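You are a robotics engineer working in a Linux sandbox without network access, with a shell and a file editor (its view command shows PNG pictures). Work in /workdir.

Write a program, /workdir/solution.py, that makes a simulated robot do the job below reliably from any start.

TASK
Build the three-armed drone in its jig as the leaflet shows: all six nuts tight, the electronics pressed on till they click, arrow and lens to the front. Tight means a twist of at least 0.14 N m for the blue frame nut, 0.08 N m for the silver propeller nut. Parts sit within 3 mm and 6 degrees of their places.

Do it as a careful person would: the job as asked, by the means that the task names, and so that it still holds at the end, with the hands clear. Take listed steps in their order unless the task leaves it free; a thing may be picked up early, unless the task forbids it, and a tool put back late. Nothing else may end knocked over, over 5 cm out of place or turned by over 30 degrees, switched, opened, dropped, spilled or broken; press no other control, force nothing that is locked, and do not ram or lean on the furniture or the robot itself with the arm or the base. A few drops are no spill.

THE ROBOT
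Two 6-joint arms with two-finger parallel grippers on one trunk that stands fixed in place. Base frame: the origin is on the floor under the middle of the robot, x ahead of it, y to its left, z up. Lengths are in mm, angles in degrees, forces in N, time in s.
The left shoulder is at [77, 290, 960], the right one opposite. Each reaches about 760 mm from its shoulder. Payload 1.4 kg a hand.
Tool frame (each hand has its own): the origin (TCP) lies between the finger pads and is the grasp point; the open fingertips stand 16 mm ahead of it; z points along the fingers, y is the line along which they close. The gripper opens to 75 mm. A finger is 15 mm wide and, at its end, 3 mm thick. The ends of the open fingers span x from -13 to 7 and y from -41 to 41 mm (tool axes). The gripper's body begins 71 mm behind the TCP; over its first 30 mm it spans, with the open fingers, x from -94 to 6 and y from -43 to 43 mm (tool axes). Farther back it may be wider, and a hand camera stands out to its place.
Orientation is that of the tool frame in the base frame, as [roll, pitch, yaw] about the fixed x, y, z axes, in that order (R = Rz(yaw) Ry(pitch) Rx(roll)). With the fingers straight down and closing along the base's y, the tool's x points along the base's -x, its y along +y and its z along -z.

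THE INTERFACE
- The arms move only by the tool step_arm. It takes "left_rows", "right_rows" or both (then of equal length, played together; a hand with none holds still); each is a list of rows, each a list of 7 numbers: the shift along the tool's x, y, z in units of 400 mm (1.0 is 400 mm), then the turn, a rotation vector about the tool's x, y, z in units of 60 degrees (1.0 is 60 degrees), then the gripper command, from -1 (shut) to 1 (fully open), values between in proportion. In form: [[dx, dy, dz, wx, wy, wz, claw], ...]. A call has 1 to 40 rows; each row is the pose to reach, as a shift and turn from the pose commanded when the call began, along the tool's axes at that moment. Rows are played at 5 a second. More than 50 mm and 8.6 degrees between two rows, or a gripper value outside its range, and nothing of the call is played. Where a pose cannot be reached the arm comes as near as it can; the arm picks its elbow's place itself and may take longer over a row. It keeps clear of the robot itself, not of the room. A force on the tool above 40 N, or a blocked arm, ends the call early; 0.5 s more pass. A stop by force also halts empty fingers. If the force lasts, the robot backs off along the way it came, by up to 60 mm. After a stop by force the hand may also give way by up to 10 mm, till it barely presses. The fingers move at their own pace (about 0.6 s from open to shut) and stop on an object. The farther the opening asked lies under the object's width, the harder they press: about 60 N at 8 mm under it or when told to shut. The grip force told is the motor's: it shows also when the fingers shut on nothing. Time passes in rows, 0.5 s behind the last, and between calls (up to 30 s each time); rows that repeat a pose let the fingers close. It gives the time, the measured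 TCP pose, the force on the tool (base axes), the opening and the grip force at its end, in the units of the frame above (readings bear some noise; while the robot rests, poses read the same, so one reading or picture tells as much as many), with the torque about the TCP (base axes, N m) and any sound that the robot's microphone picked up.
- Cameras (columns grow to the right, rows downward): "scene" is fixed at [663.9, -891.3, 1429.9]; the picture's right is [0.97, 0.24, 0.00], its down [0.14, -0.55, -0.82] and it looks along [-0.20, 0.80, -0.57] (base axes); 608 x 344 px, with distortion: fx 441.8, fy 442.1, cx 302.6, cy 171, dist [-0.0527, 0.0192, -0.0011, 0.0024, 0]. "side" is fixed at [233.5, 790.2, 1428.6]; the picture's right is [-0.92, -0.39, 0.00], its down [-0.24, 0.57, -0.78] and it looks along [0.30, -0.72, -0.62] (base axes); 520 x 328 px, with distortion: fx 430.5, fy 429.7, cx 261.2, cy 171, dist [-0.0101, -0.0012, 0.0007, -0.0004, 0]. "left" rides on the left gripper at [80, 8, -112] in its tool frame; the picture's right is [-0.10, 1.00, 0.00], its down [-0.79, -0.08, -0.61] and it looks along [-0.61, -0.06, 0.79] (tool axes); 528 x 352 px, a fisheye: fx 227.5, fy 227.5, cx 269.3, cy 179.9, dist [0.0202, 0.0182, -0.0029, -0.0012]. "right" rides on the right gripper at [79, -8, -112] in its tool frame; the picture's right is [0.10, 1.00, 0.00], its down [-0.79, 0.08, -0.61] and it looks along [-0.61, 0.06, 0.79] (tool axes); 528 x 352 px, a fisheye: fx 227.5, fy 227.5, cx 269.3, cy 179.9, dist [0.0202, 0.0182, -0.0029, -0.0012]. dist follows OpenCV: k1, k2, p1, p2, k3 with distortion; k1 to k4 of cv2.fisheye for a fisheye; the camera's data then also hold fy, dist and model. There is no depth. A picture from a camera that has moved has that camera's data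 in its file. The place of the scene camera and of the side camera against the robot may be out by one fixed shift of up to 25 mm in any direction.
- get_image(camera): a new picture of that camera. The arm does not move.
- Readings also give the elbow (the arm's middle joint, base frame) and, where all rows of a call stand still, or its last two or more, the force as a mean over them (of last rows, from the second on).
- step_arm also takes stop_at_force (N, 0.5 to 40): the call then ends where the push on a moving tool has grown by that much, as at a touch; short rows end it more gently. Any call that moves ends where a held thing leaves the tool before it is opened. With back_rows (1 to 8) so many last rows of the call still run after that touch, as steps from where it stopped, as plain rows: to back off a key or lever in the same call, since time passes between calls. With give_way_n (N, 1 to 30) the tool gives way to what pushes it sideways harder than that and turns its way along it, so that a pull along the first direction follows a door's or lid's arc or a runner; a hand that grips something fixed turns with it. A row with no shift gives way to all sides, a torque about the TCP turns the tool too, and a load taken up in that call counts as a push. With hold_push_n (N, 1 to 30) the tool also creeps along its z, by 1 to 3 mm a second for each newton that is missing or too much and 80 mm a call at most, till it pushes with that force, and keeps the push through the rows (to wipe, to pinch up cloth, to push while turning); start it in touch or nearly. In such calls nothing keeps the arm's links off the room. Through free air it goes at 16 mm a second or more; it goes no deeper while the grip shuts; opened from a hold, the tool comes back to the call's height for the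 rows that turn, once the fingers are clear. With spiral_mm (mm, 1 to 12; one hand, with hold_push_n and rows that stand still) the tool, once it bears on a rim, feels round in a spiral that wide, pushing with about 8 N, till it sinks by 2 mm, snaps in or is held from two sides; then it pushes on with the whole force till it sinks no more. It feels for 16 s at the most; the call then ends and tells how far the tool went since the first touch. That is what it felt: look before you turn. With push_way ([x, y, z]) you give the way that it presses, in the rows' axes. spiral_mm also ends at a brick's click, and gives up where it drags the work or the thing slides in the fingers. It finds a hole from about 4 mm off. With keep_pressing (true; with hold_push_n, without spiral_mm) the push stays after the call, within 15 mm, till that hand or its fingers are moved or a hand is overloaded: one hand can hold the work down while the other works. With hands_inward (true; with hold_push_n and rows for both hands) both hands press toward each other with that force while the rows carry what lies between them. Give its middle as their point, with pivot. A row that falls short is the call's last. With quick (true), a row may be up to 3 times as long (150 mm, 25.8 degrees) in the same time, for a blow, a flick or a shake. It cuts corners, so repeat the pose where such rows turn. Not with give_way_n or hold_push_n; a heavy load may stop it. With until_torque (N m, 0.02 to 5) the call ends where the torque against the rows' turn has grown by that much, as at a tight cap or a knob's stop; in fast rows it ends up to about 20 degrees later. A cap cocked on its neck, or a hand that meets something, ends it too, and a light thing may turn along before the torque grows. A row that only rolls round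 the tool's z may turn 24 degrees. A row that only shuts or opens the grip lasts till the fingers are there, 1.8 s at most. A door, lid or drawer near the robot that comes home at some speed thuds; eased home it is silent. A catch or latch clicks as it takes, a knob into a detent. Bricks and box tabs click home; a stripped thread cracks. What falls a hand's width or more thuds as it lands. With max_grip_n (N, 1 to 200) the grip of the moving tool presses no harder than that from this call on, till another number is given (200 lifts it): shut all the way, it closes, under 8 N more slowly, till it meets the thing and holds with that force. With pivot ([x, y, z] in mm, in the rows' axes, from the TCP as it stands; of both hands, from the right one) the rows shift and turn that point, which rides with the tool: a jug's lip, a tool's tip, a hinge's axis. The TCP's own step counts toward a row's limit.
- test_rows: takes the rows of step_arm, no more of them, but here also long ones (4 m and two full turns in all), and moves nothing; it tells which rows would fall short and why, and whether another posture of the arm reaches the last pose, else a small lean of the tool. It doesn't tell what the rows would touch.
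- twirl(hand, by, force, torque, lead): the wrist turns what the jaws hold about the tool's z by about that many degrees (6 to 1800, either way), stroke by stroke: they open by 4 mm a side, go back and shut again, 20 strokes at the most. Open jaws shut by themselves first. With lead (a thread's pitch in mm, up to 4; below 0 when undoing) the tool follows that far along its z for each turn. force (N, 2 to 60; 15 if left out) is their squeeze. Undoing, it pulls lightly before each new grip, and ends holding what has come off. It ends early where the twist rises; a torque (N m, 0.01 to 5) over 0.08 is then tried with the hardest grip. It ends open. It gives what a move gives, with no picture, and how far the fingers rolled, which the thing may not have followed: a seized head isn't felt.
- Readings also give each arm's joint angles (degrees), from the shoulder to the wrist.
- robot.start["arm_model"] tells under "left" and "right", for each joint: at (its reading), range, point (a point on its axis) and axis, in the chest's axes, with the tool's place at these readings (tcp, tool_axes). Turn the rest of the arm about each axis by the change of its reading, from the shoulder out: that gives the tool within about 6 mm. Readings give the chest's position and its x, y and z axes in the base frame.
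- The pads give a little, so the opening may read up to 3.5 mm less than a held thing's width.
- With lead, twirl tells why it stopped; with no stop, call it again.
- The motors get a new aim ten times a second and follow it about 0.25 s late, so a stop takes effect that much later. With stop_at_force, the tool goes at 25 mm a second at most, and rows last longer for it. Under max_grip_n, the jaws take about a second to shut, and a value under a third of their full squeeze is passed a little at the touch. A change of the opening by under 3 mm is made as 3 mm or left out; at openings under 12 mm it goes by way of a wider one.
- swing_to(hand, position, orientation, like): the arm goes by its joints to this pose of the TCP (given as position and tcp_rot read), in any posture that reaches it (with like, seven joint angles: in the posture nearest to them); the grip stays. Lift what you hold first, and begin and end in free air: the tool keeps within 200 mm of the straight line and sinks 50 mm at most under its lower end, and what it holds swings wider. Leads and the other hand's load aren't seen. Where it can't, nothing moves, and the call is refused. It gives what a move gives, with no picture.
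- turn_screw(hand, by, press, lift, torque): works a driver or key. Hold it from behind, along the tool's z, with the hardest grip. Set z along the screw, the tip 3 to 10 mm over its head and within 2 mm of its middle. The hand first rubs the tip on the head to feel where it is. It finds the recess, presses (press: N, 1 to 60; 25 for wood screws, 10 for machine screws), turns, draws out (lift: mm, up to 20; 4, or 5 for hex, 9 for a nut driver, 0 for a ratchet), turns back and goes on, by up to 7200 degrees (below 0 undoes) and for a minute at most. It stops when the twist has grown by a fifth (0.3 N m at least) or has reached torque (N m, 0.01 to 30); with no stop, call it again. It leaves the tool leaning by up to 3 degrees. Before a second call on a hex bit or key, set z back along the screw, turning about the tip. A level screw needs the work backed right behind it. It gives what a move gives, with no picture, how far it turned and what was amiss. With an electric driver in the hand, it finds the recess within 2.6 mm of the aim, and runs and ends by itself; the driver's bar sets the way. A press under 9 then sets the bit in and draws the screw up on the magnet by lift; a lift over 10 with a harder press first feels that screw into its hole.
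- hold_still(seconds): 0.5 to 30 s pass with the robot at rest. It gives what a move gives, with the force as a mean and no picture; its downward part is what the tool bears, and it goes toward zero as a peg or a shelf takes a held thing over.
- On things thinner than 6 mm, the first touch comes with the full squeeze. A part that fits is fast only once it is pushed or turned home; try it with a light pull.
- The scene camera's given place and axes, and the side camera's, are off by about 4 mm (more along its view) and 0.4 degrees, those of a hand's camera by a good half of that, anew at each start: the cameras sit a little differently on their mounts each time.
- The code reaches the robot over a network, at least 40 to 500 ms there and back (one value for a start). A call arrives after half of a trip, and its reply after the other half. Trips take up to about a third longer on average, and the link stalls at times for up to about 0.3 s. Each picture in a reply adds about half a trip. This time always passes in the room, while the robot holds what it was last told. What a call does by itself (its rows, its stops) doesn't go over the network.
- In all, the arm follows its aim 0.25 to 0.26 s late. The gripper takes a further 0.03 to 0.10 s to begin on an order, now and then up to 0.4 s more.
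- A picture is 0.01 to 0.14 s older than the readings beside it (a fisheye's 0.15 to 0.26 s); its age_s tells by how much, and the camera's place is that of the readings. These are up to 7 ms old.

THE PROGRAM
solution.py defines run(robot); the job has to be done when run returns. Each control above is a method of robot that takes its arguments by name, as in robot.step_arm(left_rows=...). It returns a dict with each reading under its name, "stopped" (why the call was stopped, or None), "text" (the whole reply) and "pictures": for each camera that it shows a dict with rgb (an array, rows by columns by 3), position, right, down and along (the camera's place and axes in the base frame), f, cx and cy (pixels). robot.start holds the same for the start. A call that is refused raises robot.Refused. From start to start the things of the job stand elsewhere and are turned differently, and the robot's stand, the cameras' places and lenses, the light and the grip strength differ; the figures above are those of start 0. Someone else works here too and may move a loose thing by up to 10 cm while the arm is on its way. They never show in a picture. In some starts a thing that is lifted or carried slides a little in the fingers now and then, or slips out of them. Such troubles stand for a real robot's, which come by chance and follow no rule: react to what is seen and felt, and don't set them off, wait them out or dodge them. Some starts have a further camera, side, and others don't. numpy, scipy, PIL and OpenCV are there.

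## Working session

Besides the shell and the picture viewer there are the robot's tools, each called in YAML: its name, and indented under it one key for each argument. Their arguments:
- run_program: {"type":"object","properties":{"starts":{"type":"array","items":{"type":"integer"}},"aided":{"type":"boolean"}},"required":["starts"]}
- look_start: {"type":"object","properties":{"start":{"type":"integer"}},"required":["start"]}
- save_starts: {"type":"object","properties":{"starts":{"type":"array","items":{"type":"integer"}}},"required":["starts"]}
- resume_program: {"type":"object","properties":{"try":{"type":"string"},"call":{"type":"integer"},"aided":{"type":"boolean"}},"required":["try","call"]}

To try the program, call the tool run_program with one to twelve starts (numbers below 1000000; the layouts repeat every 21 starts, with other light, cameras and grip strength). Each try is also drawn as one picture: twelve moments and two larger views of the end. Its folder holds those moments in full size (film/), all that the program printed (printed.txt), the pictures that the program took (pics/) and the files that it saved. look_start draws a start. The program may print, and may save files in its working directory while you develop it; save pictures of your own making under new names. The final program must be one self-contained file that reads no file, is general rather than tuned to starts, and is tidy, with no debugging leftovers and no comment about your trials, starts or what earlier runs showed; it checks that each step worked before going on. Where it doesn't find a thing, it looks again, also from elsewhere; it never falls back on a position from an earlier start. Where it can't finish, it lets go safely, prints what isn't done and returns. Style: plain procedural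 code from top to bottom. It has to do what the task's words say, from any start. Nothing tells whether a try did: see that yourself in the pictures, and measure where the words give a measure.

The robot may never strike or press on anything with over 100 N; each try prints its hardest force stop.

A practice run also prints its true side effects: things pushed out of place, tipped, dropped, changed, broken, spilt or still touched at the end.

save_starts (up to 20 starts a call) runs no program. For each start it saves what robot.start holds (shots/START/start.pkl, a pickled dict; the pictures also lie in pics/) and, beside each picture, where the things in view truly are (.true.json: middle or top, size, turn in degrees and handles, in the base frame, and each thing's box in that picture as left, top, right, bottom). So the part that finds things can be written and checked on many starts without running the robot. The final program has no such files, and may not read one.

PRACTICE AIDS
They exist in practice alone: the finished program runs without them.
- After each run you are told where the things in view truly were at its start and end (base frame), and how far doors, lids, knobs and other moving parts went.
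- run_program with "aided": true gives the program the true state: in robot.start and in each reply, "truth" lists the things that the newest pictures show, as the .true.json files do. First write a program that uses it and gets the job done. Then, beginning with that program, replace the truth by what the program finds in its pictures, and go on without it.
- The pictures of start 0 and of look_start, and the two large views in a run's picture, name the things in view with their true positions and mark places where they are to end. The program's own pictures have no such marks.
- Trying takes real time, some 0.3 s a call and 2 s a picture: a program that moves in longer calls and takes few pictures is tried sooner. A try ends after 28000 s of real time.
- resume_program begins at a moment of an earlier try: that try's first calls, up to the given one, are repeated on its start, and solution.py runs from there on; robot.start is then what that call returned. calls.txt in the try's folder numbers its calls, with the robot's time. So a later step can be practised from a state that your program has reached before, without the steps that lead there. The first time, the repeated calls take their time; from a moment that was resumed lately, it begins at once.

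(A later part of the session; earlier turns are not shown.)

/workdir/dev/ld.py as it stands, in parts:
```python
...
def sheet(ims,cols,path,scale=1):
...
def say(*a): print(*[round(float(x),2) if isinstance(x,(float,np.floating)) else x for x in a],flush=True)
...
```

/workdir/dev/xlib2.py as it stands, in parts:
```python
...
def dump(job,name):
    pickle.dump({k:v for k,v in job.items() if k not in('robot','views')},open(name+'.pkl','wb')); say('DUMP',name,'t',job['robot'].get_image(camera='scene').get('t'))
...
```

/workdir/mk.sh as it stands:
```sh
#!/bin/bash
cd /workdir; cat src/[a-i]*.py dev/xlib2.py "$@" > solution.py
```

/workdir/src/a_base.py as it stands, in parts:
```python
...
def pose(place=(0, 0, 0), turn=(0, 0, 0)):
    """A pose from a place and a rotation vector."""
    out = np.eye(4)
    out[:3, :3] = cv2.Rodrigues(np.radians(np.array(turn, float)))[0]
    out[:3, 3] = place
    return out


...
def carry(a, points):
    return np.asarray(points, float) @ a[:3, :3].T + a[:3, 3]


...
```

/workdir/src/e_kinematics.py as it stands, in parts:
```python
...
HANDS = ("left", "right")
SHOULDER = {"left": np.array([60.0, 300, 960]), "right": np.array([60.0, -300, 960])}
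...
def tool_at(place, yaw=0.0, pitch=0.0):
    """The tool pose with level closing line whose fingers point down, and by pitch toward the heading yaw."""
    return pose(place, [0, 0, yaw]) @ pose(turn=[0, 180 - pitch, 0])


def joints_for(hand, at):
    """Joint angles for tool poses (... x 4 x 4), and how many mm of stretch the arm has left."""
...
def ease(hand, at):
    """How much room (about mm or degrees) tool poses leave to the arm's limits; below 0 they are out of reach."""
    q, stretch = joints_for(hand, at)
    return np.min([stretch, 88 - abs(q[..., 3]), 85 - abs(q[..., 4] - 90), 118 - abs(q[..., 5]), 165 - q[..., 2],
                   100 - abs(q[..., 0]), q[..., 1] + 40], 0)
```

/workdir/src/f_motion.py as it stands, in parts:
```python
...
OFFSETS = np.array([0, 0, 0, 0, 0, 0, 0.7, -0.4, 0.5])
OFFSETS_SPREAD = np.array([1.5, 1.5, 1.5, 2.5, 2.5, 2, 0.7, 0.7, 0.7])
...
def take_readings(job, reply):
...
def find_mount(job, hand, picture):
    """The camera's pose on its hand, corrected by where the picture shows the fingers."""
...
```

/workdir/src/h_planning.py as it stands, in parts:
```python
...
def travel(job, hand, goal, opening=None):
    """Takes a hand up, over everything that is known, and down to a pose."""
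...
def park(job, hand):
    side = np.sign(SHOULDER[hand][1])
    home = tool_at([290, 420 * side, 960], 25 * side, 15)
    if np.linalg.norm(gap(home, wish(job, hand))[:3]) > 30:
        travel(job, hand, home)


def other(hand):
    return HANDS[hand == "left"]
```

View /workdir/start0/pics/000_scene.png

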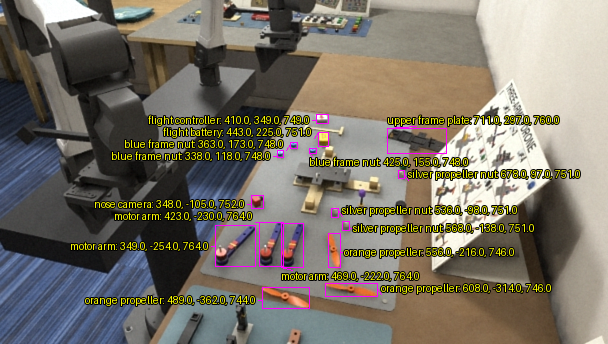

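```bash
cd /workdir; ls runs/020_start0 runs/013_start0 | head -40; ls runs/013_start0/pics | wc -l; tail -5 runs/013_start0/calls.txt; cat runs/013_start0/printed.txt | head -150; ls pics | head; ls shots/0 shots/0/pics
```

```text
runs/013_start0:
arm-90.pkl
arm0.pkl
arm90.pkl
cal.pkl
calls.txt
film
film.png
pics
plate.pkl
printed.txt
solution.py

runs/020_start0:
calls.txt
film
film.png
pics
printed.txt
solution.py
108
121 231.7 s get_image
122 233.2 s step_arm
123 235.4 s step_arm
124 235.4 s get_image
125 235.6 s get_image
left [ 1.76  0.9   4.48  2.81 -2.2  -0.68]
left [-0.89 -1.65 -0.58 -0.35 -0.1  -0.2 ]
left [ 3.04 -0.16  0.11  0.33  0.03  0.27]
left [-0.09 -0.82  0.81  0.62 -0.26 -0.08]
right [-0.21  1.99  4.24  0.26 -1.33 -0.75]
right [ 0.55  0.38 -0.48 -0.16 -0.21 -0.1 ]
right [ 0.49  0.51  0.88 -0.65 -0.13 -0.39]
right [ 0.04  0.54 -0.19 -0.38 -0.03  0.27]
DUMP cal t None
PLAN arm right -10.1 (1, 0, 37, 4.5)
take arm right (1, 0, 37, 4.5) 0.77 [ 423.57 -199.02  741.9     1.59   -2.38  -88.41]
  miss [ 0.65  0.31  0.69 -0.58 -0.73  0.54] 0.77 False
  miss [-1.6  -1.49  0.68 -0.3  -0.81  0.05] 0.72 False
  miss [ 1.   -0.76 -1.25 -0.57 -1.38 -0.38] 0.66 False
  width 12.9
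    held [-0.19  0.17 -0.35  0.39  0.6   0.43] 0.09
  misfit [  0.54   0.59 -28.42   0.77   0.12   0.46] True
    held [-0.14  0.94 -0.26  0.44  0.25  0.7 ] 0.07
  misfit [  2.24  -0.05 -18.02  -0.31  -0.19   0.27] True
touch 18.02 [1.8 1.6 0.9]
down -4.1 [ 0.   0.7 -0.1]
    held [-0.02 -0.01  0.35  0.01 -0.78 -0.09] 0.05
  misfit [-0.12 -1.59  4.35 -1.41  0.16 -0.54] True
HEARD ['stopped in row 15 (right hand): the held thing left the tool; the commanded pose is now the measured onet: 69.2']
0.08 [0. 0. 0. 0. 0. 0.]
DUMP arm90 t None
PLAN arm right 1.44 (1, 180, 10, 4.5)
take arm right (1, 180, 10, 4.5) 0.72 [ 358.24 -225.83  740.53   -0.95   -0.   -104.95]
  miss [-0.88  0.63  0.85 -0.2   0.16  0.06] 0.7 False
  miss [-1.63 -0.81 -0.17 -0.17  0.2   0.09] 0.63 False
  width 12.9
    held [-0.37  0.14 -0.39  0.3  -0.26  0.07] 0.7
  misfit [  1.2   -2.11 -31.9   -0.6    0.18   0.03] True
    held [-0.29  0.38 -0.46  0.09 -0.19 -0.  ] 0.69
  misfit [  0.75  -0.15 -27.42   0.27  -0.25  -0.12] True
    held [-0.24  0.28 -0.56  0.07 -0.18  0.09] 0.65
  misfit [  0.21  -0.   -16.76  -0.04  -0.15   0.26] True
touch 16.76 [ 0.1  0.5 -0.2]
down 1.38 [1.4 1.3 4.4]
    held [-0.31  0.28 -0.7   0.12 -0.34  0.07] 0.66
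  misfit [ 0.38  0.47 -1.53 -0.17 -0.08  0.12] True
0.78 [-0.24 -0.49  1.58  0.32  1.08 -0.59]
DUMP arm-90 t None
PLAN arm right -5.84 (4, 30, 46, 7.5)
take arm right (4, 30, 46, 7.5) 0.7 [ 470.   -190.5   741.28   -0.67    0.45  -89.74]
  miss [-0.46 -0.27  0.14  0.44 -0.16  0.29] 0.56 False
  miss [-0.09  0.69  0.25  0.1  -0.06  0.42] 0.51 False
  width 21.4
    held [-0.21 -0.62 -1.41 -0.11  0.81 -1.13] 0.68
  misfit [  1.3   -0.63 -31.52   1.04  -0.53  -1.06] True
    held [-0.23 -0.48 -1.28 -0.09  0.73 -1.01] 0.7
  misfit [  1.15   0.85 -26.34  -0.17  -0.04  -0.04] True
    held [-0.22 -0.55 -1.34 -0.04  0.77 -1.08] 0.68
  misfit [ -0.55   0.8  -28.81  -0.06  -0.02  -0.08] True
    held [-0.28 -0.52 -1.34 -0.06  0.78 -1.05] 0.69
  misfit [ -3.14  -2.06 -26.75  -0.43   0.94  -0.21] True
touch 26.75 [ 0.2 -0.1  1.1]
circle 2.5 27.1 [1.3 1.  1.6] [ 3.87  3.76 10.79  1.09 -1.12  0.29]
circle 4 27.2 [0.3 0.8 2.7] [ 3.57  3.76 10.89  1.2  -1.06  0.24]
    held [-0.46 -0.49 -1.67 -0.09  1.06 -1.03] 0.7
  misfit [ -0.71  -0.8  -26.63  -0.23   0.81   0.17] True
touch 26.63 [0.2 0.8 2.1]
circle 2.5 27.29 [2.8 0.7 2.5] [ 4.24  2.91 11.22  1.04 -1.08  0.05]
circle 4 27.09 [ 0.8 -0.3  2. ] [ 3.94  3.11 11.02  1.1  -1.05  0.02]
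    held [-0.61 -0.42 -1.95 -0.13  1.27 -0.97] 0.69
  misfit [ -1.3   -1.3  -26.54  -0.74   0.79   0.18] True
touch 26.54 [-0.6 -0.3  2.7]
circle 2.5 26.22 [ 0.2 -0.2  2.9] [ 2.9   3.4  10.1   1.02 -0.69  0.19]
circle 4 27.6 [0.5 1.  1.9] [ 4.2   4.3  11.5   1.43 -1.16  0.24]
    held [-0.72 -0.39 -2.15 -0.14  1.39 -0.86] 0.67
  misfit [  1.03   2.88 -21.19   0.23  -0.06   0.29] True
touch 21.19 [0.7 0.3 0.1]
circle 2.5 16.29 [ 1.5  0.5 -0.9] [-0.24  0.62 -0.4   0.15  0.08  0.04]
down 3.27 [1.4 0.3 1.7]
circle 2 2.05 [1.5 0.6 1.3]
circle 3 1.65 [-0.2  0.2  1.5]
    held [-1.53 -0.24 -3.13 -0.3   2.1  -0.57] 0.68
  misfit [-1.1   1.26 -1.56 -0.67 -0.34  0.28] True
0.72 [ 0.48 -1.28  1.53 -1.34  0.47 -1.02]
DUMP arm0 t None
PLAN plate left -5.11 (5, 15, 58, 7.5)
take plate left (5, 15, 58, 7.5) 0.77 [717.41 297.01 739.19  -0.4    1.07 -15.27]
  miss [ 1.23 -0.86  1.58 -0.4  -0.37 -0.07] 0.6 False
  miss [-0.83 -0.84  0.21  0.01 -0.18  0.2 ] 0.53 False
  width 3.6
    held [-0.41  0.51  0.26 -0.55 -0.18  0.09] 0.48
  misfit [ -1.65  -1.56 -15.51  -1.56   0.67  -0.57] True
    held [-0.64  0.51  0.52 -0.61 -0.34  0.23] 0.48
  misfit [ -1.09  -1.5  -19.75  -0.1   -0.11   0.26] True
    held [-0.62  0.41  0.47 -0.38 -0.31 -0.05] 0.47
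  misfit [  0.31   0.27 -20.38   0.31  -0.27   0.07] True
    held [-0.48  0.09  0.48 -0.05 -0.11 -0.22] 0.43
  misfit [-0.15 -0.48 -8.15  0.55 -0.41  0.53] True
touch 8.15 [ 0.6 -2.1 -0.3]
down 1.36 [-0.9  1.6  1.4]
    held [-0.59  0.06  0.57 -0.03 -0.09 -0.04] 0.45
  misfit [-1.64 -0.22 -1.87  0.58 -0.02  0.47] True
0.48 [ 0.34  0.9  -0.28  0.3  -0.06  1.83]
DUMP plate t None
shots/0:
pics
start.pkl

shots/0/pics:
000_left.json
000_left.png
000_left.true.json
000_right.json
000_right.png
000_right.true.json
000_scene.json
000_scene.png
000_scene.true.json
000_side.json
000_side.png
000_side.true.json
```

```bash
cd /workdir; cat > /tmp/v.py <<'E'
exec(open('/workdir/dev/ld.py').read())
import glob
fs=sorted(glob.glob('runs/013_start0/pics/*.png'))
fs=[f for f in fs if 'scene' not in f]
print(len(fs))
ims=[cv2.imread(f)[:,:,::-1] for f in fs[-14::2][:6]]
sheet(ims,3,'/tmp/a.png')
E
python3 /tmp/v.py
```

```text
48
```

View /tmp/a.png

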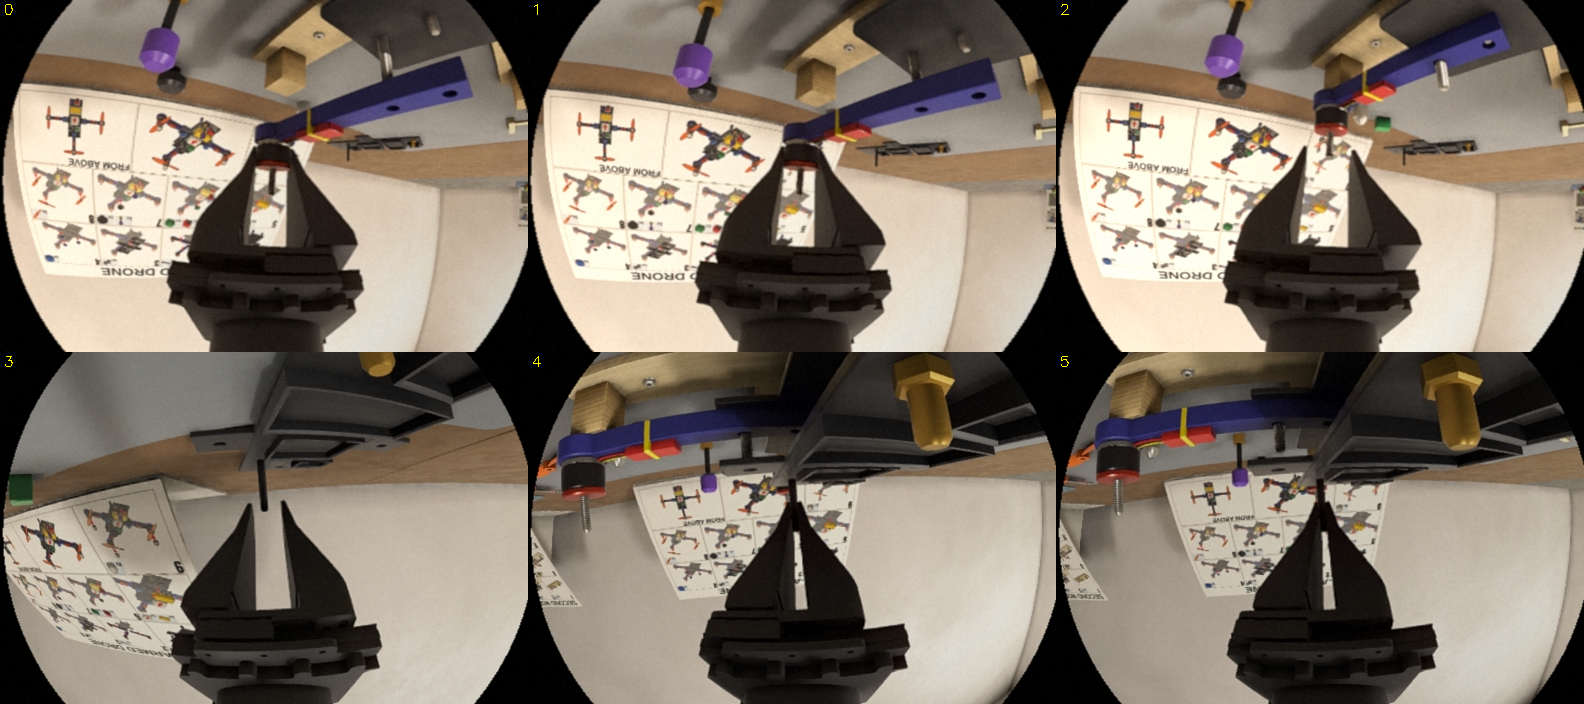

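```bash
cd /workdir; cat > solution.py <<'E'
import time
def run(robot):
    t=time.time()
    for k in range(4):
        robot.step_arm(left_rows=[[0.05*((i//5)%2),0,0,0,0,0,1] for i in range(40)])
        robot.get_image(camera='left')
    print('wall',round(t%10000,1),round(time.time()%10000,1))
    raise SystemError('timing only')
E
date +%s | tail -c 5
```

```text
1053
```

run_program:
  starts: [0,2,3,6]
  aided: true

```text
start 0: the program crashed; ended at 35 s after 8 calls; force stops 0; side effects: none; picture: runs/021_start0/film.png
truly, at the start (base frame, mm): motor arm middle [349.0, -254.0, 764.0], turned -105.0 degrees; orange propeller middle [556.0, -216.0, 746.0], turned 111.0 degrees; motor arm middle [423.0, -230.0, 764.0], turned -88.0 degrees; orange propeller middle [608.0, -314.0, 746.0], turned -2.0 degrees; motor arm middle [469.0, -222.0, 764.0], turned -90.0 degrees; orange propeller middle [489.0, -362.0, 744.0], turned -12.0 degrees; upper frame plate middle [711.0, 297.0, 760.0], turned -105.0 degrees; blue frame nut middle [425.0, 155.0, 748.0], turned -6.0 degrees; blue frame nut middle [338.0, 118.0, 748.0], turned -95.0 degrees; blue frame nut middle [363.0, 173.0, 748.0], turned -94.0 degrees; silver propeller nut middle [536.0, -98.0, 751.0], turned -99.0 degrees; silver propeller nut middle [568.0, -138.0, 751.0], turned 36.0 degrees; silver propeller nut middle [678.0, 97.0, 751.0], turned 160.0 degrees; flight controller middle [410.0, 349.0, 749.0], turned 18.0 degrees; flight battery middle [443.0, 225.0, 751.0], turned -77.0 degrees; nose camera middle [348.0, -105.0, 752.0], turned 141.0 degrees
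truly, at the end (base frame, mm): motor arm middle [349.0, -254.0, 764.0], turned -105.0 degrees; orange propeller middle [556.0, -216.0, 746.0], turned 111.0 degrees; motor arm middle [423.0, -230.0, 764.0], turned -88.0 degrees; orange propeller middle [608.0, -314.0, 746.0], turned -2.0 degrees; motor arm middle [469.0, -222.0, 764.0], turned -90.0 degrees; orange propeller middle [489.0, -362.0, 744.0], turned -12.0 degrees; upper frame plate middle [711.0, 297.0, 760.0], turned -105.0 degrees; blue frame nut middle [425.0, 155.0, 748.0], turned -6.0 degrees; blue frame nut middle [338.0, 118.0, 748.0], turned -95.0 degrees; blue frame nut middle [363.0, 173.0, 748.0], turned -94.0 degrees; silver propeller nut middle [536.0, -98.0, 751.0], turned -99.0 degrees; silver propeller nut middle [568.0, -138.0, 751.0], turned 36.0 degrees; silver propeller nut middle [678.0, 97.0, 751.0], turned 160.0 degrees; flight controller middle [410.0, 349.0, 749.0], turned 18.0 degrees; flight battery middle [443.0, 225.0, 751.0], turned -77.0 degrees; nose camera middle [348.0, -105.0, 752.0], turned 141.0 degrees
wall 1122.3 1149.3
Traceback (most recent call last):
  File "solution.py", line 8, in run
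    raise SystemError('timing only')
SystemError: timing only

start 2: the program crashed; ended at 35 s after 8 calls; force stops 0; side effects: none; picture: runs/021_start2/film.png
truly, at the start (base frame, mm): motor arm middle [342.0, -163.0, 764.0], turned -89.0 degrees; orange propeller middle [517.0, -132.0, 746.0], turned -171.0 degrees; motor arm middle [407.0, -227.0, 764.0], turned -90.0 degrees; orange propeller middle [424.0, -345.0, 746.0], turned -21.0 degrees; motor arm middle [532.0, -231.0, 764.0], turned -75.0 degrees; orange propeller middle [687.0, -94.0, 746.0], turned 47.0 degrees; upper frame plate middle [428.0, 247.0, 764.0], turned -2.0 degrees; blue frame nut middle [383.0, 99.0, 748.0], turned -58.0 degrees; blue frame nut middle [317.0, 142.0, 748.0], turned -95.0 degrees; blue frame nut middle [352.0, -4.0, 748.0], turned -77.0 degrees; silver propeller nut middle [586.0, -25.0, 751.0], turned -84.0 degrees; silver propeller nut middle [546.0, -63.0, 751.0], turned -124.0 degrees; silver propeller nut middle [610.0, -114.0, 751.0], turned -92.0 degrees; flight controller middle [616.0, 340.0, 749.0], turned -139.0 degrees; flight battery middle [659.0, 129.0, 751.0], turned -133.0 degrees; nose camera middle [532.0, 136.0, 752.0], turned -163.0 degrees
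truly, at the end (base frame, mm): motor arm middle [342.0, -163.0, 764.0], turned -89.0 degrees; orange propeller middle [517.0, -132.0, 746.0], turned -171.0 degrees; motor arm middle [407.0, -227.0, 764.0], turned -90.0 degrees; orange propeller middle [424.0, -345.0, 746.0], turned -21.0 degrees; motor arm middle [532.0, -231.0, 764.0], turned -75.0 degrees; orange propeller middle [687.0, -94.0, 746.0], turned 47.0 degrees; upper frame plate middle [428.0, 247.0, 764.0], turned -2.0 degrees; blue frame nut middle [383.0, 99.0, 748.0], turned -58.0 degrees; blue frame nut middle [317.0, 142.0, 748.0], turned -95.0 degrees; blue frame nut middle [352.0, -4.0, 748.0], turned -77.0 degrees; silver propeller nut middle [586.0, -25.0, 751.0], turned -84.0 degrees; silver propeller nut middle [546.0, -63.0, 751.0], turned -124.0 degrees; silver propeller nut middle [610.0, -114.0, 751.0], turned -92.0 degrees; flight controller middle [616.0, 340.0, 749.0], turned -139.0 degrees; flight battery middle [659.0, 129.0, 751.0], turned -133.0 degrees; nose camera middle [532.0, 136.0, 752.0], turned -163.0 degrees
wall 1121.5 1142.9
Traceback (most recent call last):
  File "solution.py", line 8, in run
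    raise SystemError('timing only')
SystemError: timing only

start 3: the program crashed; ended at 35 s after 8 calls; force stops 0; side effects: none; picture: runs/021_start3/film.png
truly, at the start (base frame, mm): motor arm middle [335.0, -224.0, 764.0], turned -88.0 degrees; orange propeller middle [489.0, -358.0, 745.0], turned -110.0 degrees; motor arm middle [419.0, -246.0, 764.0], turned -86.0 degrees; orange propeller middle [652.0, -270.0, 746.0], turned -66.0 degrees; motor arm middle [469.0, -222.0, 764.0], turned -90.0 degrees; orange propeller middle [391.0, -100.0, 746.0], turned -134.0 degrees; upper frame plate middle [355.0, 324.0, 766.0], turned -15.0 degrees; blue frame nut middle [411.0, 132.0, 748.0], turned -89.0 degrees; blue frame nut middle [344.0, 15.0, 748.0], turned 42.0 degrees; blue frame nut middle [341.0, 52.0, 748.0], turned -90.0 degrees; silver propeller nut middle [538.0, -106.0, 751.0], turned -80.0 degrees; silver propeller nut middle [604.0, -106.0, 751.0], turned -88.0 degrees; silver propeller nut middle [514.0, -149.0, 751.0], turned -123.0 degrees; flight controller middle [688.0, 1.0, 749.0], turned -163.0 degrees; flight battery middle [664.0, 129.0, 751.0], turned -146.0 degrees; nose camera middle [584.0, 150.0, 752.0], turned -84.0 degrees
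truly, at the end (base frame, mm): motor arm middle [335.0, -224.0, 764.0], turned -88.0 degrees; orange propeller middle [489.0, -358.0, 745.0], turned -110.0 degrees; motor arm middle [419.0, -246.0, 764.0], turned -86.0 degrees; orange propeller middle [652.0, -270.0, 746.0], turned -66.0 degrees; motor arm middle [469.0, -222.0, 764.0], turned -90.0 degrees; orange propeller middle [391.0, -100.0, 746.0], turned -134.0 degrees; upper frame plate middle [355.0, 324.0, 766.0], turned -15.0 degrees; blue frame nut middle [411.0, 132.0, 748.0], turned -89.0 degrees; blue frame nut middle [344.0, 15.0, 748.0], turned 42.0 degrees; blue frame nut middle [341.0, 52.0, 748.0], turned -90.0 degrees; silver propeller nut middle [538.0, -106.0, 751.0], turned -80.0 degrees; silver propeller nut middle [604.0, -106.0, 751.0], turned -88.0 degrees; silver propeller nut middle [514.0, -149.0, 751.0], turned -123.0 degrees; flight controller middle [688.0, 1.0, 749.0], turned -163.0 degrees; flight battery middle [664.0, 129.0, 751.0], turned -146.0 degrees; nose camera middle [584.0, 150.0, 752.0], turned -84.0 degrees
wall 1122.9 1144.2
Traceback (most recent call last):
  File "solution.py", line 8, in run
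    raise SystemError('timing only')
SystemError: timing only

start 6: the program crashed; ended at 36 s after 8 calls; force stops 0; side effects: none; picture: runs/021_start6/film.png
truly, at the start (base frame, mm): motor arm middle [341.0, -222.0, 764.0], turned -93.0 degrees; orange propeller middle [525.0, -308.0, 746.0], turned 94.0 degrees; motor arm middle [420.0, -147.0, 764.0], turned -90.0 degrees; orange propeller middle [712.0, -122.0, 744.0], turned -86.0 degrees; motor arm middle [464.0, -212.0, 764.0], turned -91.0 degrees; orange propeller middle [704.0, 54.0, 744.0], turned 125.0 degrees; upper frame plate middle [423.0, 366.0, 761.0], turned -176.0 degrees; blue frame nut middle [419.0, 111.0, 748.0], turned -88.0 degrees; blue frame nut middle [352.0, 124.0, 748.0], turned 79.0 degrees; blue frame nut middle [385.0, 74.0, 748.0], turned -15.0 degrees; silver propeller nut middle [524.0, -69.0, 751.0], turned -155.0 degrees; silver propeller nut middle [591.0, -123.0, 751.0], turned 15.0 degrees; silver propeller nut middle [622.0, -88.0, 751.0], turned -82.0 degrees; flight controller middle [569.0, 318.0, 749.0], turned 132.0 degrees; flight battery middle [574.0, 255.0, 751.0], turned -173.0 degrees; nose camera middle [547.0, 125.0, 752.0], turned 35.0 degrees
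truly, at the end (base frame, mm): motor arm middle [341.0, -222.0, 764.0], turned -93.0 degrees; orange propeller middle [525.0, -308.0, 746.0], turned 94.0 degrees; motor arm middle [420.0, -147.0, 764.0], turned -90.0 degrees; orange propeller middle [712.0, -122.0, 744.0], turned -86.0 degrees; motor arm middle [464.0, -212.0, 764.0], turned -91.0 degrees; orange propeller middle [704.0, 54.0, 744.0], turned 125.0 degrees; upper frame plate middle [423.0, 366.0, 761.0], turned -176.0 degrees; blue frame nut middle [419.0, 111.0, 748.0], turned -88.0 degrees; blue frame nut middle [352.0, 124.0, 748.0], turned 79.0 degrees; blue frame nut middle [385.0, 74.0, 748.0], turned -15.0 degrees; silver propeller nut middle [524.0, -69.0, 751.0], turned -155.0 degrees; silver propeller nut middle [591.0, -123.0, 751.0], turned 15.0 degrees; silver propeller nut middle [622.0, -88.0, 751.0], turned -82.0 degrees; flight controller middle [569.0, 318.0, 749.0], turned 132.0 degrees; flight battery middle [574.0, 255.0, 751.0], turned -173.0 degrees; nose camera middle [547.0, 125.0, 752.0], turned 35.0 degrees
wall 1117.4 1138.3
Traceback (most recent call last):
  File "solution.py", line 8, in run
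    raise SystemError('timing only')
SystemError: timing only
```

```bash
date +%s | tail -c 5
```

```text
1156
```

```bash
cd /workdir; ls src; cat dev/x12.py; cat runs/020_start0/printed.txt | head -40
```

```text
a_base.py
b_solids.py
c_models.py
d_vision.py
e_kinematics.py
f_motion.py
h_planning.py
i_handling.py
def run(robot):
    robot=Timed(robot); job=restore(robot,'/workdir/dev/turned.pkl'); h='right'; g=np.array([475.5,-19,794.]); job[h]['held']=None
    c=np.array([475.7,-19,786.5]); snap(job,h)
    T=lambda yaw,pitch,z=0: tool_at(c+[0,0,7+z],yaw,pitch)@pose([-1-3*np.sin(np.radians(pitch)),0,4-16])
    pitch=12; y0,y1=130,-60
    move(job,h,[T(y,pitch) for y in np.linspace(80,y0,7)])
    for k in range(12):
        n=(13,11,9)[min(k//3,2)]
        A=[T(y,pitch) for y in np.linspace(y0,y1,n)]
        t=robot.last['t']
        move(job,h,[0]+A[1:],quick=True,max_grip_n=12); state(job,h,'stroke %d t %.1f'%(k,robot.last['t']-t)); heard(job); truth(job,'blue',g)
        move(job,h,[28]+A[::-1][1:],quick=True); state(job,h,'   back t %.1f'%(robot.last['t']-t))
        if k==7: dump(job,'near')
    for grip in (20,30,45,200):
        A=[T(y,pitch) for y in np.linspace(y0,y0-60,13)]
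        move(job,h,[0,0],max_grip_n=grip); state(job,h,'grip %d'%grip)
        for i in range(0,12,3):
            move(job,h,A[i+1:i+4]); state(job,h,'  turn'); heard(job); truth(job,'blue',g)
        move(job,h,[28]+A[::-2][1:])
    robot.report()
grip 18 16.6 lag [ 0.17 -1.17 -0.65  0.14 -0.37 -0.25] F [-0.8 -0.1  0.9] T [-0.03 -0.04  0.02] w 16.2
  turn [(15.0, 792.0)] lag [-1.54 -0.06 -1.03 -0.19 -0.02  1.25] F [-1.7 -1.8 -0.1] T [-0.04  0.04  0.08] w 16.8
  turn [(15.0, 792.0)] lag [ 0.01 -0.27 -0.31  0.33  0.02  1.11] F [3.3 2.  0. ] T [-0.05  0.1   0.05] w 17.2
  turn [(15.0, 792.0)] lag [-1.26 -0.02 -1.09  0.31  0.33  0.4 ] F [-0.4 -0.1 -0.1] T [-0.01  0.   -0.01] w 16.2
  turn [(14.0, 792.0)] lag [-0.98  1.08 -0.87  0.02  0.11  1.14] F [1.7 1.1 0.7] T [0.03 0.01 0.11] w 16.8
grip 25 21.0 lag [-0.03 -1.07  1.15  0.03 -0.08 -0.08] F [-1.1  0.1  0.2] T [ 0.01 -0.02 -0.01] w 15.8
  turn [(10.0, 792.0)] lag [-0.04 -1.66  1.27 -0.15  0.11  1.37] F [ 3.1 -0.2  0.9] T [-0.02  0.08  0.17] w 16.2
  turn [(9.0, 792.0)] lag [-0.49 -1.87  1.39 -0.08  0.03  1.04] F [2.8 0.6 2.4] T [-0.02  0.07  0.15] w 17.2
  turn [(9.0, 792.0)] lag [-1.86 -2.12  0.91 -0.4   0.28  0.48] F [1.9 0.6 2.2] T [-0.01 -0.01  0.02] w 16.5
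  turn [(9.0, 792.0)] lag [-2.58 -0.72  0.33 -0.14 -0.04  1.69] F [-3.2 -2.  -0.1] T [ 0.01 -0.02  0.26] w 16.2
grip 33 29.6 lag [ 0.97 -1.87  0.55  0.   -0.36 -0.23] F [1.2 0.9 0.9] T [-0.13  0.08 -0.03] w 16.2
  turn [(7.0, 792.0)] lag [-0.34 -1.16  0.07 -0.15 -0.1   1.43] F [0.6 0.5 1.1] T [-0.03  0.09  0.13] w 15.8
  turn [(-7.0, 792.0)] lag [-0.89 -1.37  0.49 -0.04 -0.16  2.19] F [1.2 1.  1.4] T [-0.06 -0.02  0.26] w 15.8
  turn [(-19.0, 792.0)] lag [-0.26 -2.22  0.71 -0.21  0.07  2.73] F [2.1 0.3 1.9] T [-0.07  0.07  0.47] w 15.8
  turn [(-21.0, 792.0)] lag [-1.88 -3.42  0.23 -0.68  0.24  1.81] F [ 1.2 -0.2  2.1] T [-0.09  0.06  0.24] w 16.8
grip 45 41.2 lag [ 0.77 -0.67  1.25  0.   -0.36 -0.03] F [-0.8 -1.5  1. ] T [ 0.02 -0.07  0.06] w 16.2
  turn [(-26.0, 792.0)] lag [ 0.66 -2.26  1.47 -0.28 -0.28  2.6 ] F [1.8 0.7 2.7] T [ 0.   -0.03  0.37] w 16.5
  turn [(-26.0, 792.0)] lag [-0.19 -1.57  1.39 -0.01 -0.35  1.75] F [2.6 1.9 1.4] T [-0.01  0.08  0.18] w 16.8
  turn [(-26.0, 792.0)] lag [-0.66 -0.02  0.41  0.19  0.05  1.23] F [-2.3 -1.7 -0.3] T [-0.04 -0.05  0.2 ] w 15.8
  turn [(-27.0, 792.0)] lag [ 0.32  1.08  0.43  0.11 -0.23  3.47] F [ 0.  -0.6  0.5] T [-0.08  0.05  0.41] w 16.5
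grip 60 60.3 lag [ 1.27 -1.37  1.55  0.02 -0.22 -0.21] F [-0.6 -0.6  0.3] T [ 0.06 -0.04  0.02] w 15.5
  turn [(-37.0, 792.0)] lag [ 0.36 -2.36  1.07 -0.28 -0.29  3.4 ] F [-0.1 -2.1 -0.1] T [-0.03  0.05  0.56] w 15.5
  turn [(-50.0, 792.0)] lag [-0.39 -2.57  1.09 -0.37 -0.53  4.13] F [-0.2 -1.1  0.7] T [-0.05  0.08  0.72] w 15.8
  turn [(-63.0, 792.0)] lag [-0.36 -3.32  1.61 -0.53 -0.22  4.77] F [3.8 0.9 2. ] T [-0.14  0.19  0.82] w 15.8
  turn [(-68.0, 792.0)] lag [-0.88 -1.72  1.83 -0.42 -0.27  4.03] F [3.3 0.3 1.9] T [-0.11  0.07  0.56] w 16.5
grip 200 59.2 lag [ 0.17 -1.07  0.85  0.   -0.36 -0.13] F [-0.5 -1.6 -0.4] T [0.05 0.01 0.09] w 15.8
  turn [(-69.0, 792.0)] lag [ 0.76 -2.36  0.37 -0.46 -0.6   3.86] F [0.6 0.  0.8] T [-0.12  0.    0.55] w 16.5
  turn [(-70.0, 792.0)] lag [-0.29 -1.07  0.89 -0.51 -0.36  2.27] F [3.  0.9 1.9] T [-0.11  0.13  0.27] w 16.5
  turn [(-70.0, 792.0)] lag [-0.56  0.48  0.71 -0.13 -0.13  2.29] F [ 0.3  0.1 -0.1] T [0.06 0.07 0.22] w 15.5
  turn [(-70.0, 792.0)] lag [ 0.42  1.68  0.83 -0.12 -0.66  4.26] F [3.4 0.7 1.6] T [-0.05  0.11  0.59] w 16.5
TIME 68.22 cpu 0.63 {'get_image': (1, 1), 'step_arm': (36, 67)}
```

```bash
cd /workdir; cat > dev/x14.py <<'E'
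SURVEY=[(400,330,930,0,-10),(410,130,930,-15,-10),(400,0,930,-35,-5),(540,50,900,-28,22),(580,200,900,-10,20),(590,370,900,5,20)]
def run(robot):
    job=dict(robot=robot,heard='',jig=pose([476,26,743]),clutter=np.zeros((0,3)),parts=[])
    for h in HANDS: job[h]=dict(opening=75.,held=None,offsets=OFFSETS.astype(float),doubt=np.diag(OFFSETS_SPREAD**2))
    take_readings(job,robot.start); out=[]
    for h in HANDS:
        job[h]['aim']=job[h]['read']; job[h]['mount']=find_mount(job,h,robot.start['pictures'][h])
    for h in HANDS:
        park(job,other(h)); s=np.sign(SHOULDER[h][1])
        for x,y,z,yaw,pitch in SURVEY+[(450,70,880,-20,20),(420,150,870,70,0),(470,90,870,-90,-10),(600,20,880,-25,42)]:
            T=tool_at([x,y*s,z],yaw*s,pitch)
            ok=travel(job,h,T); p=robot.get_image(camera=h)['pictures'][h]
            if not ok: say('short',h,x,y,ease(h,T))
            out.append(dict(hand=h,picture=p,read=job[h]['read'],width=job[h]['width']))
    pickle.dump(dict(views=out,truth=robot.start['truth'],start={k:v for k,v in robot.start.items()}),open('survey.pkl','wb'))
    raise SystemExit
E
./mk.sh dev/x14.py; python3 - <<'E'
exec(open('/workdir/dev/ld.py').read())
for x,y,z,yaw,pitch in [(400,330,930,0,-10),(410,130,930,-15,-10),(400,0,930,-35,-5),(540,50,900,-28,22),(580,200,900,-10,20),(590,370,900,5,20)]:
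    print(ease('left',tool_at([x,y,z],yaw,pitch)))
E
```

```text
5.162273206309692
-4.9317126007547785
-22.51509120957064
11.359598924509953
13.858075478356056
9.087292164711982
```

```bash
cd /workdir; python3 - <<'E'
exec(open('/workdir/dev/ld.py').read())
S=[(390,330,915,0,-5),(390,150,915,-15,-5),(380,20,915,-35,0),(540,50,895,-28,22),(580,200,895,-10,20),(585,370,895,5,20)]
for x,y,z,yaw,pitch in S:
    T=tool_at([x,y,z],yaw,pitch); print(ease('left',T),joints_for('left',T), carry(T,[80,0,-112]))
E
sed -i 's/^SURVEY=.*/SURVEY=[(390,330,915,0,-5),(390,150,915,-15,-5),(380,20,915,-35,0),(540,50,895,-28,22),(580,200,895,-10,20),(585,370,895,5,20)]/' dev/x14.py; ./mk.sh dev/x14.py
```

```text
16.037309159067135 (array([ 4.42, 28.75, 84.27, 71.96, 90.38,  4.4 ]), np.float64(94.62967471948559)) [ 320.07  330.   1033.55]
11.954543334305654 (array([-23.14,  36.04,  72.86,  76.05,  89.29,  -8.11]), np.float64(67.12255080679677)) [ 322.45  168.1  1033.55]
7.100381059796064 (array([-40.61,  48.45,  50.65,  80.9 ,  90.  ,  -5.61]), np.float64(26.508787353057528)) [ 314.47   65.89 1027.  ]
13.116173943056651 (array([-27.49,  57.05,  39.65,  61.3 ,  89.81,   0.47]), np.float64(13.116173943056651)) [437.46 104.52 968.88]
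15.639162542845042 (array([-10.91,  55.59,  42.05,  62.37,  90.31,  -0.86]), np.float64(15.639162542845042)) [468.24 219.71 972.88]
15.492159166158444 (array([ 7.67, 55.66, 41.91, 62.45, 89.09,  2.51]), np.float64(15.492159166158444)) [471.95 360.11 972.88]
```

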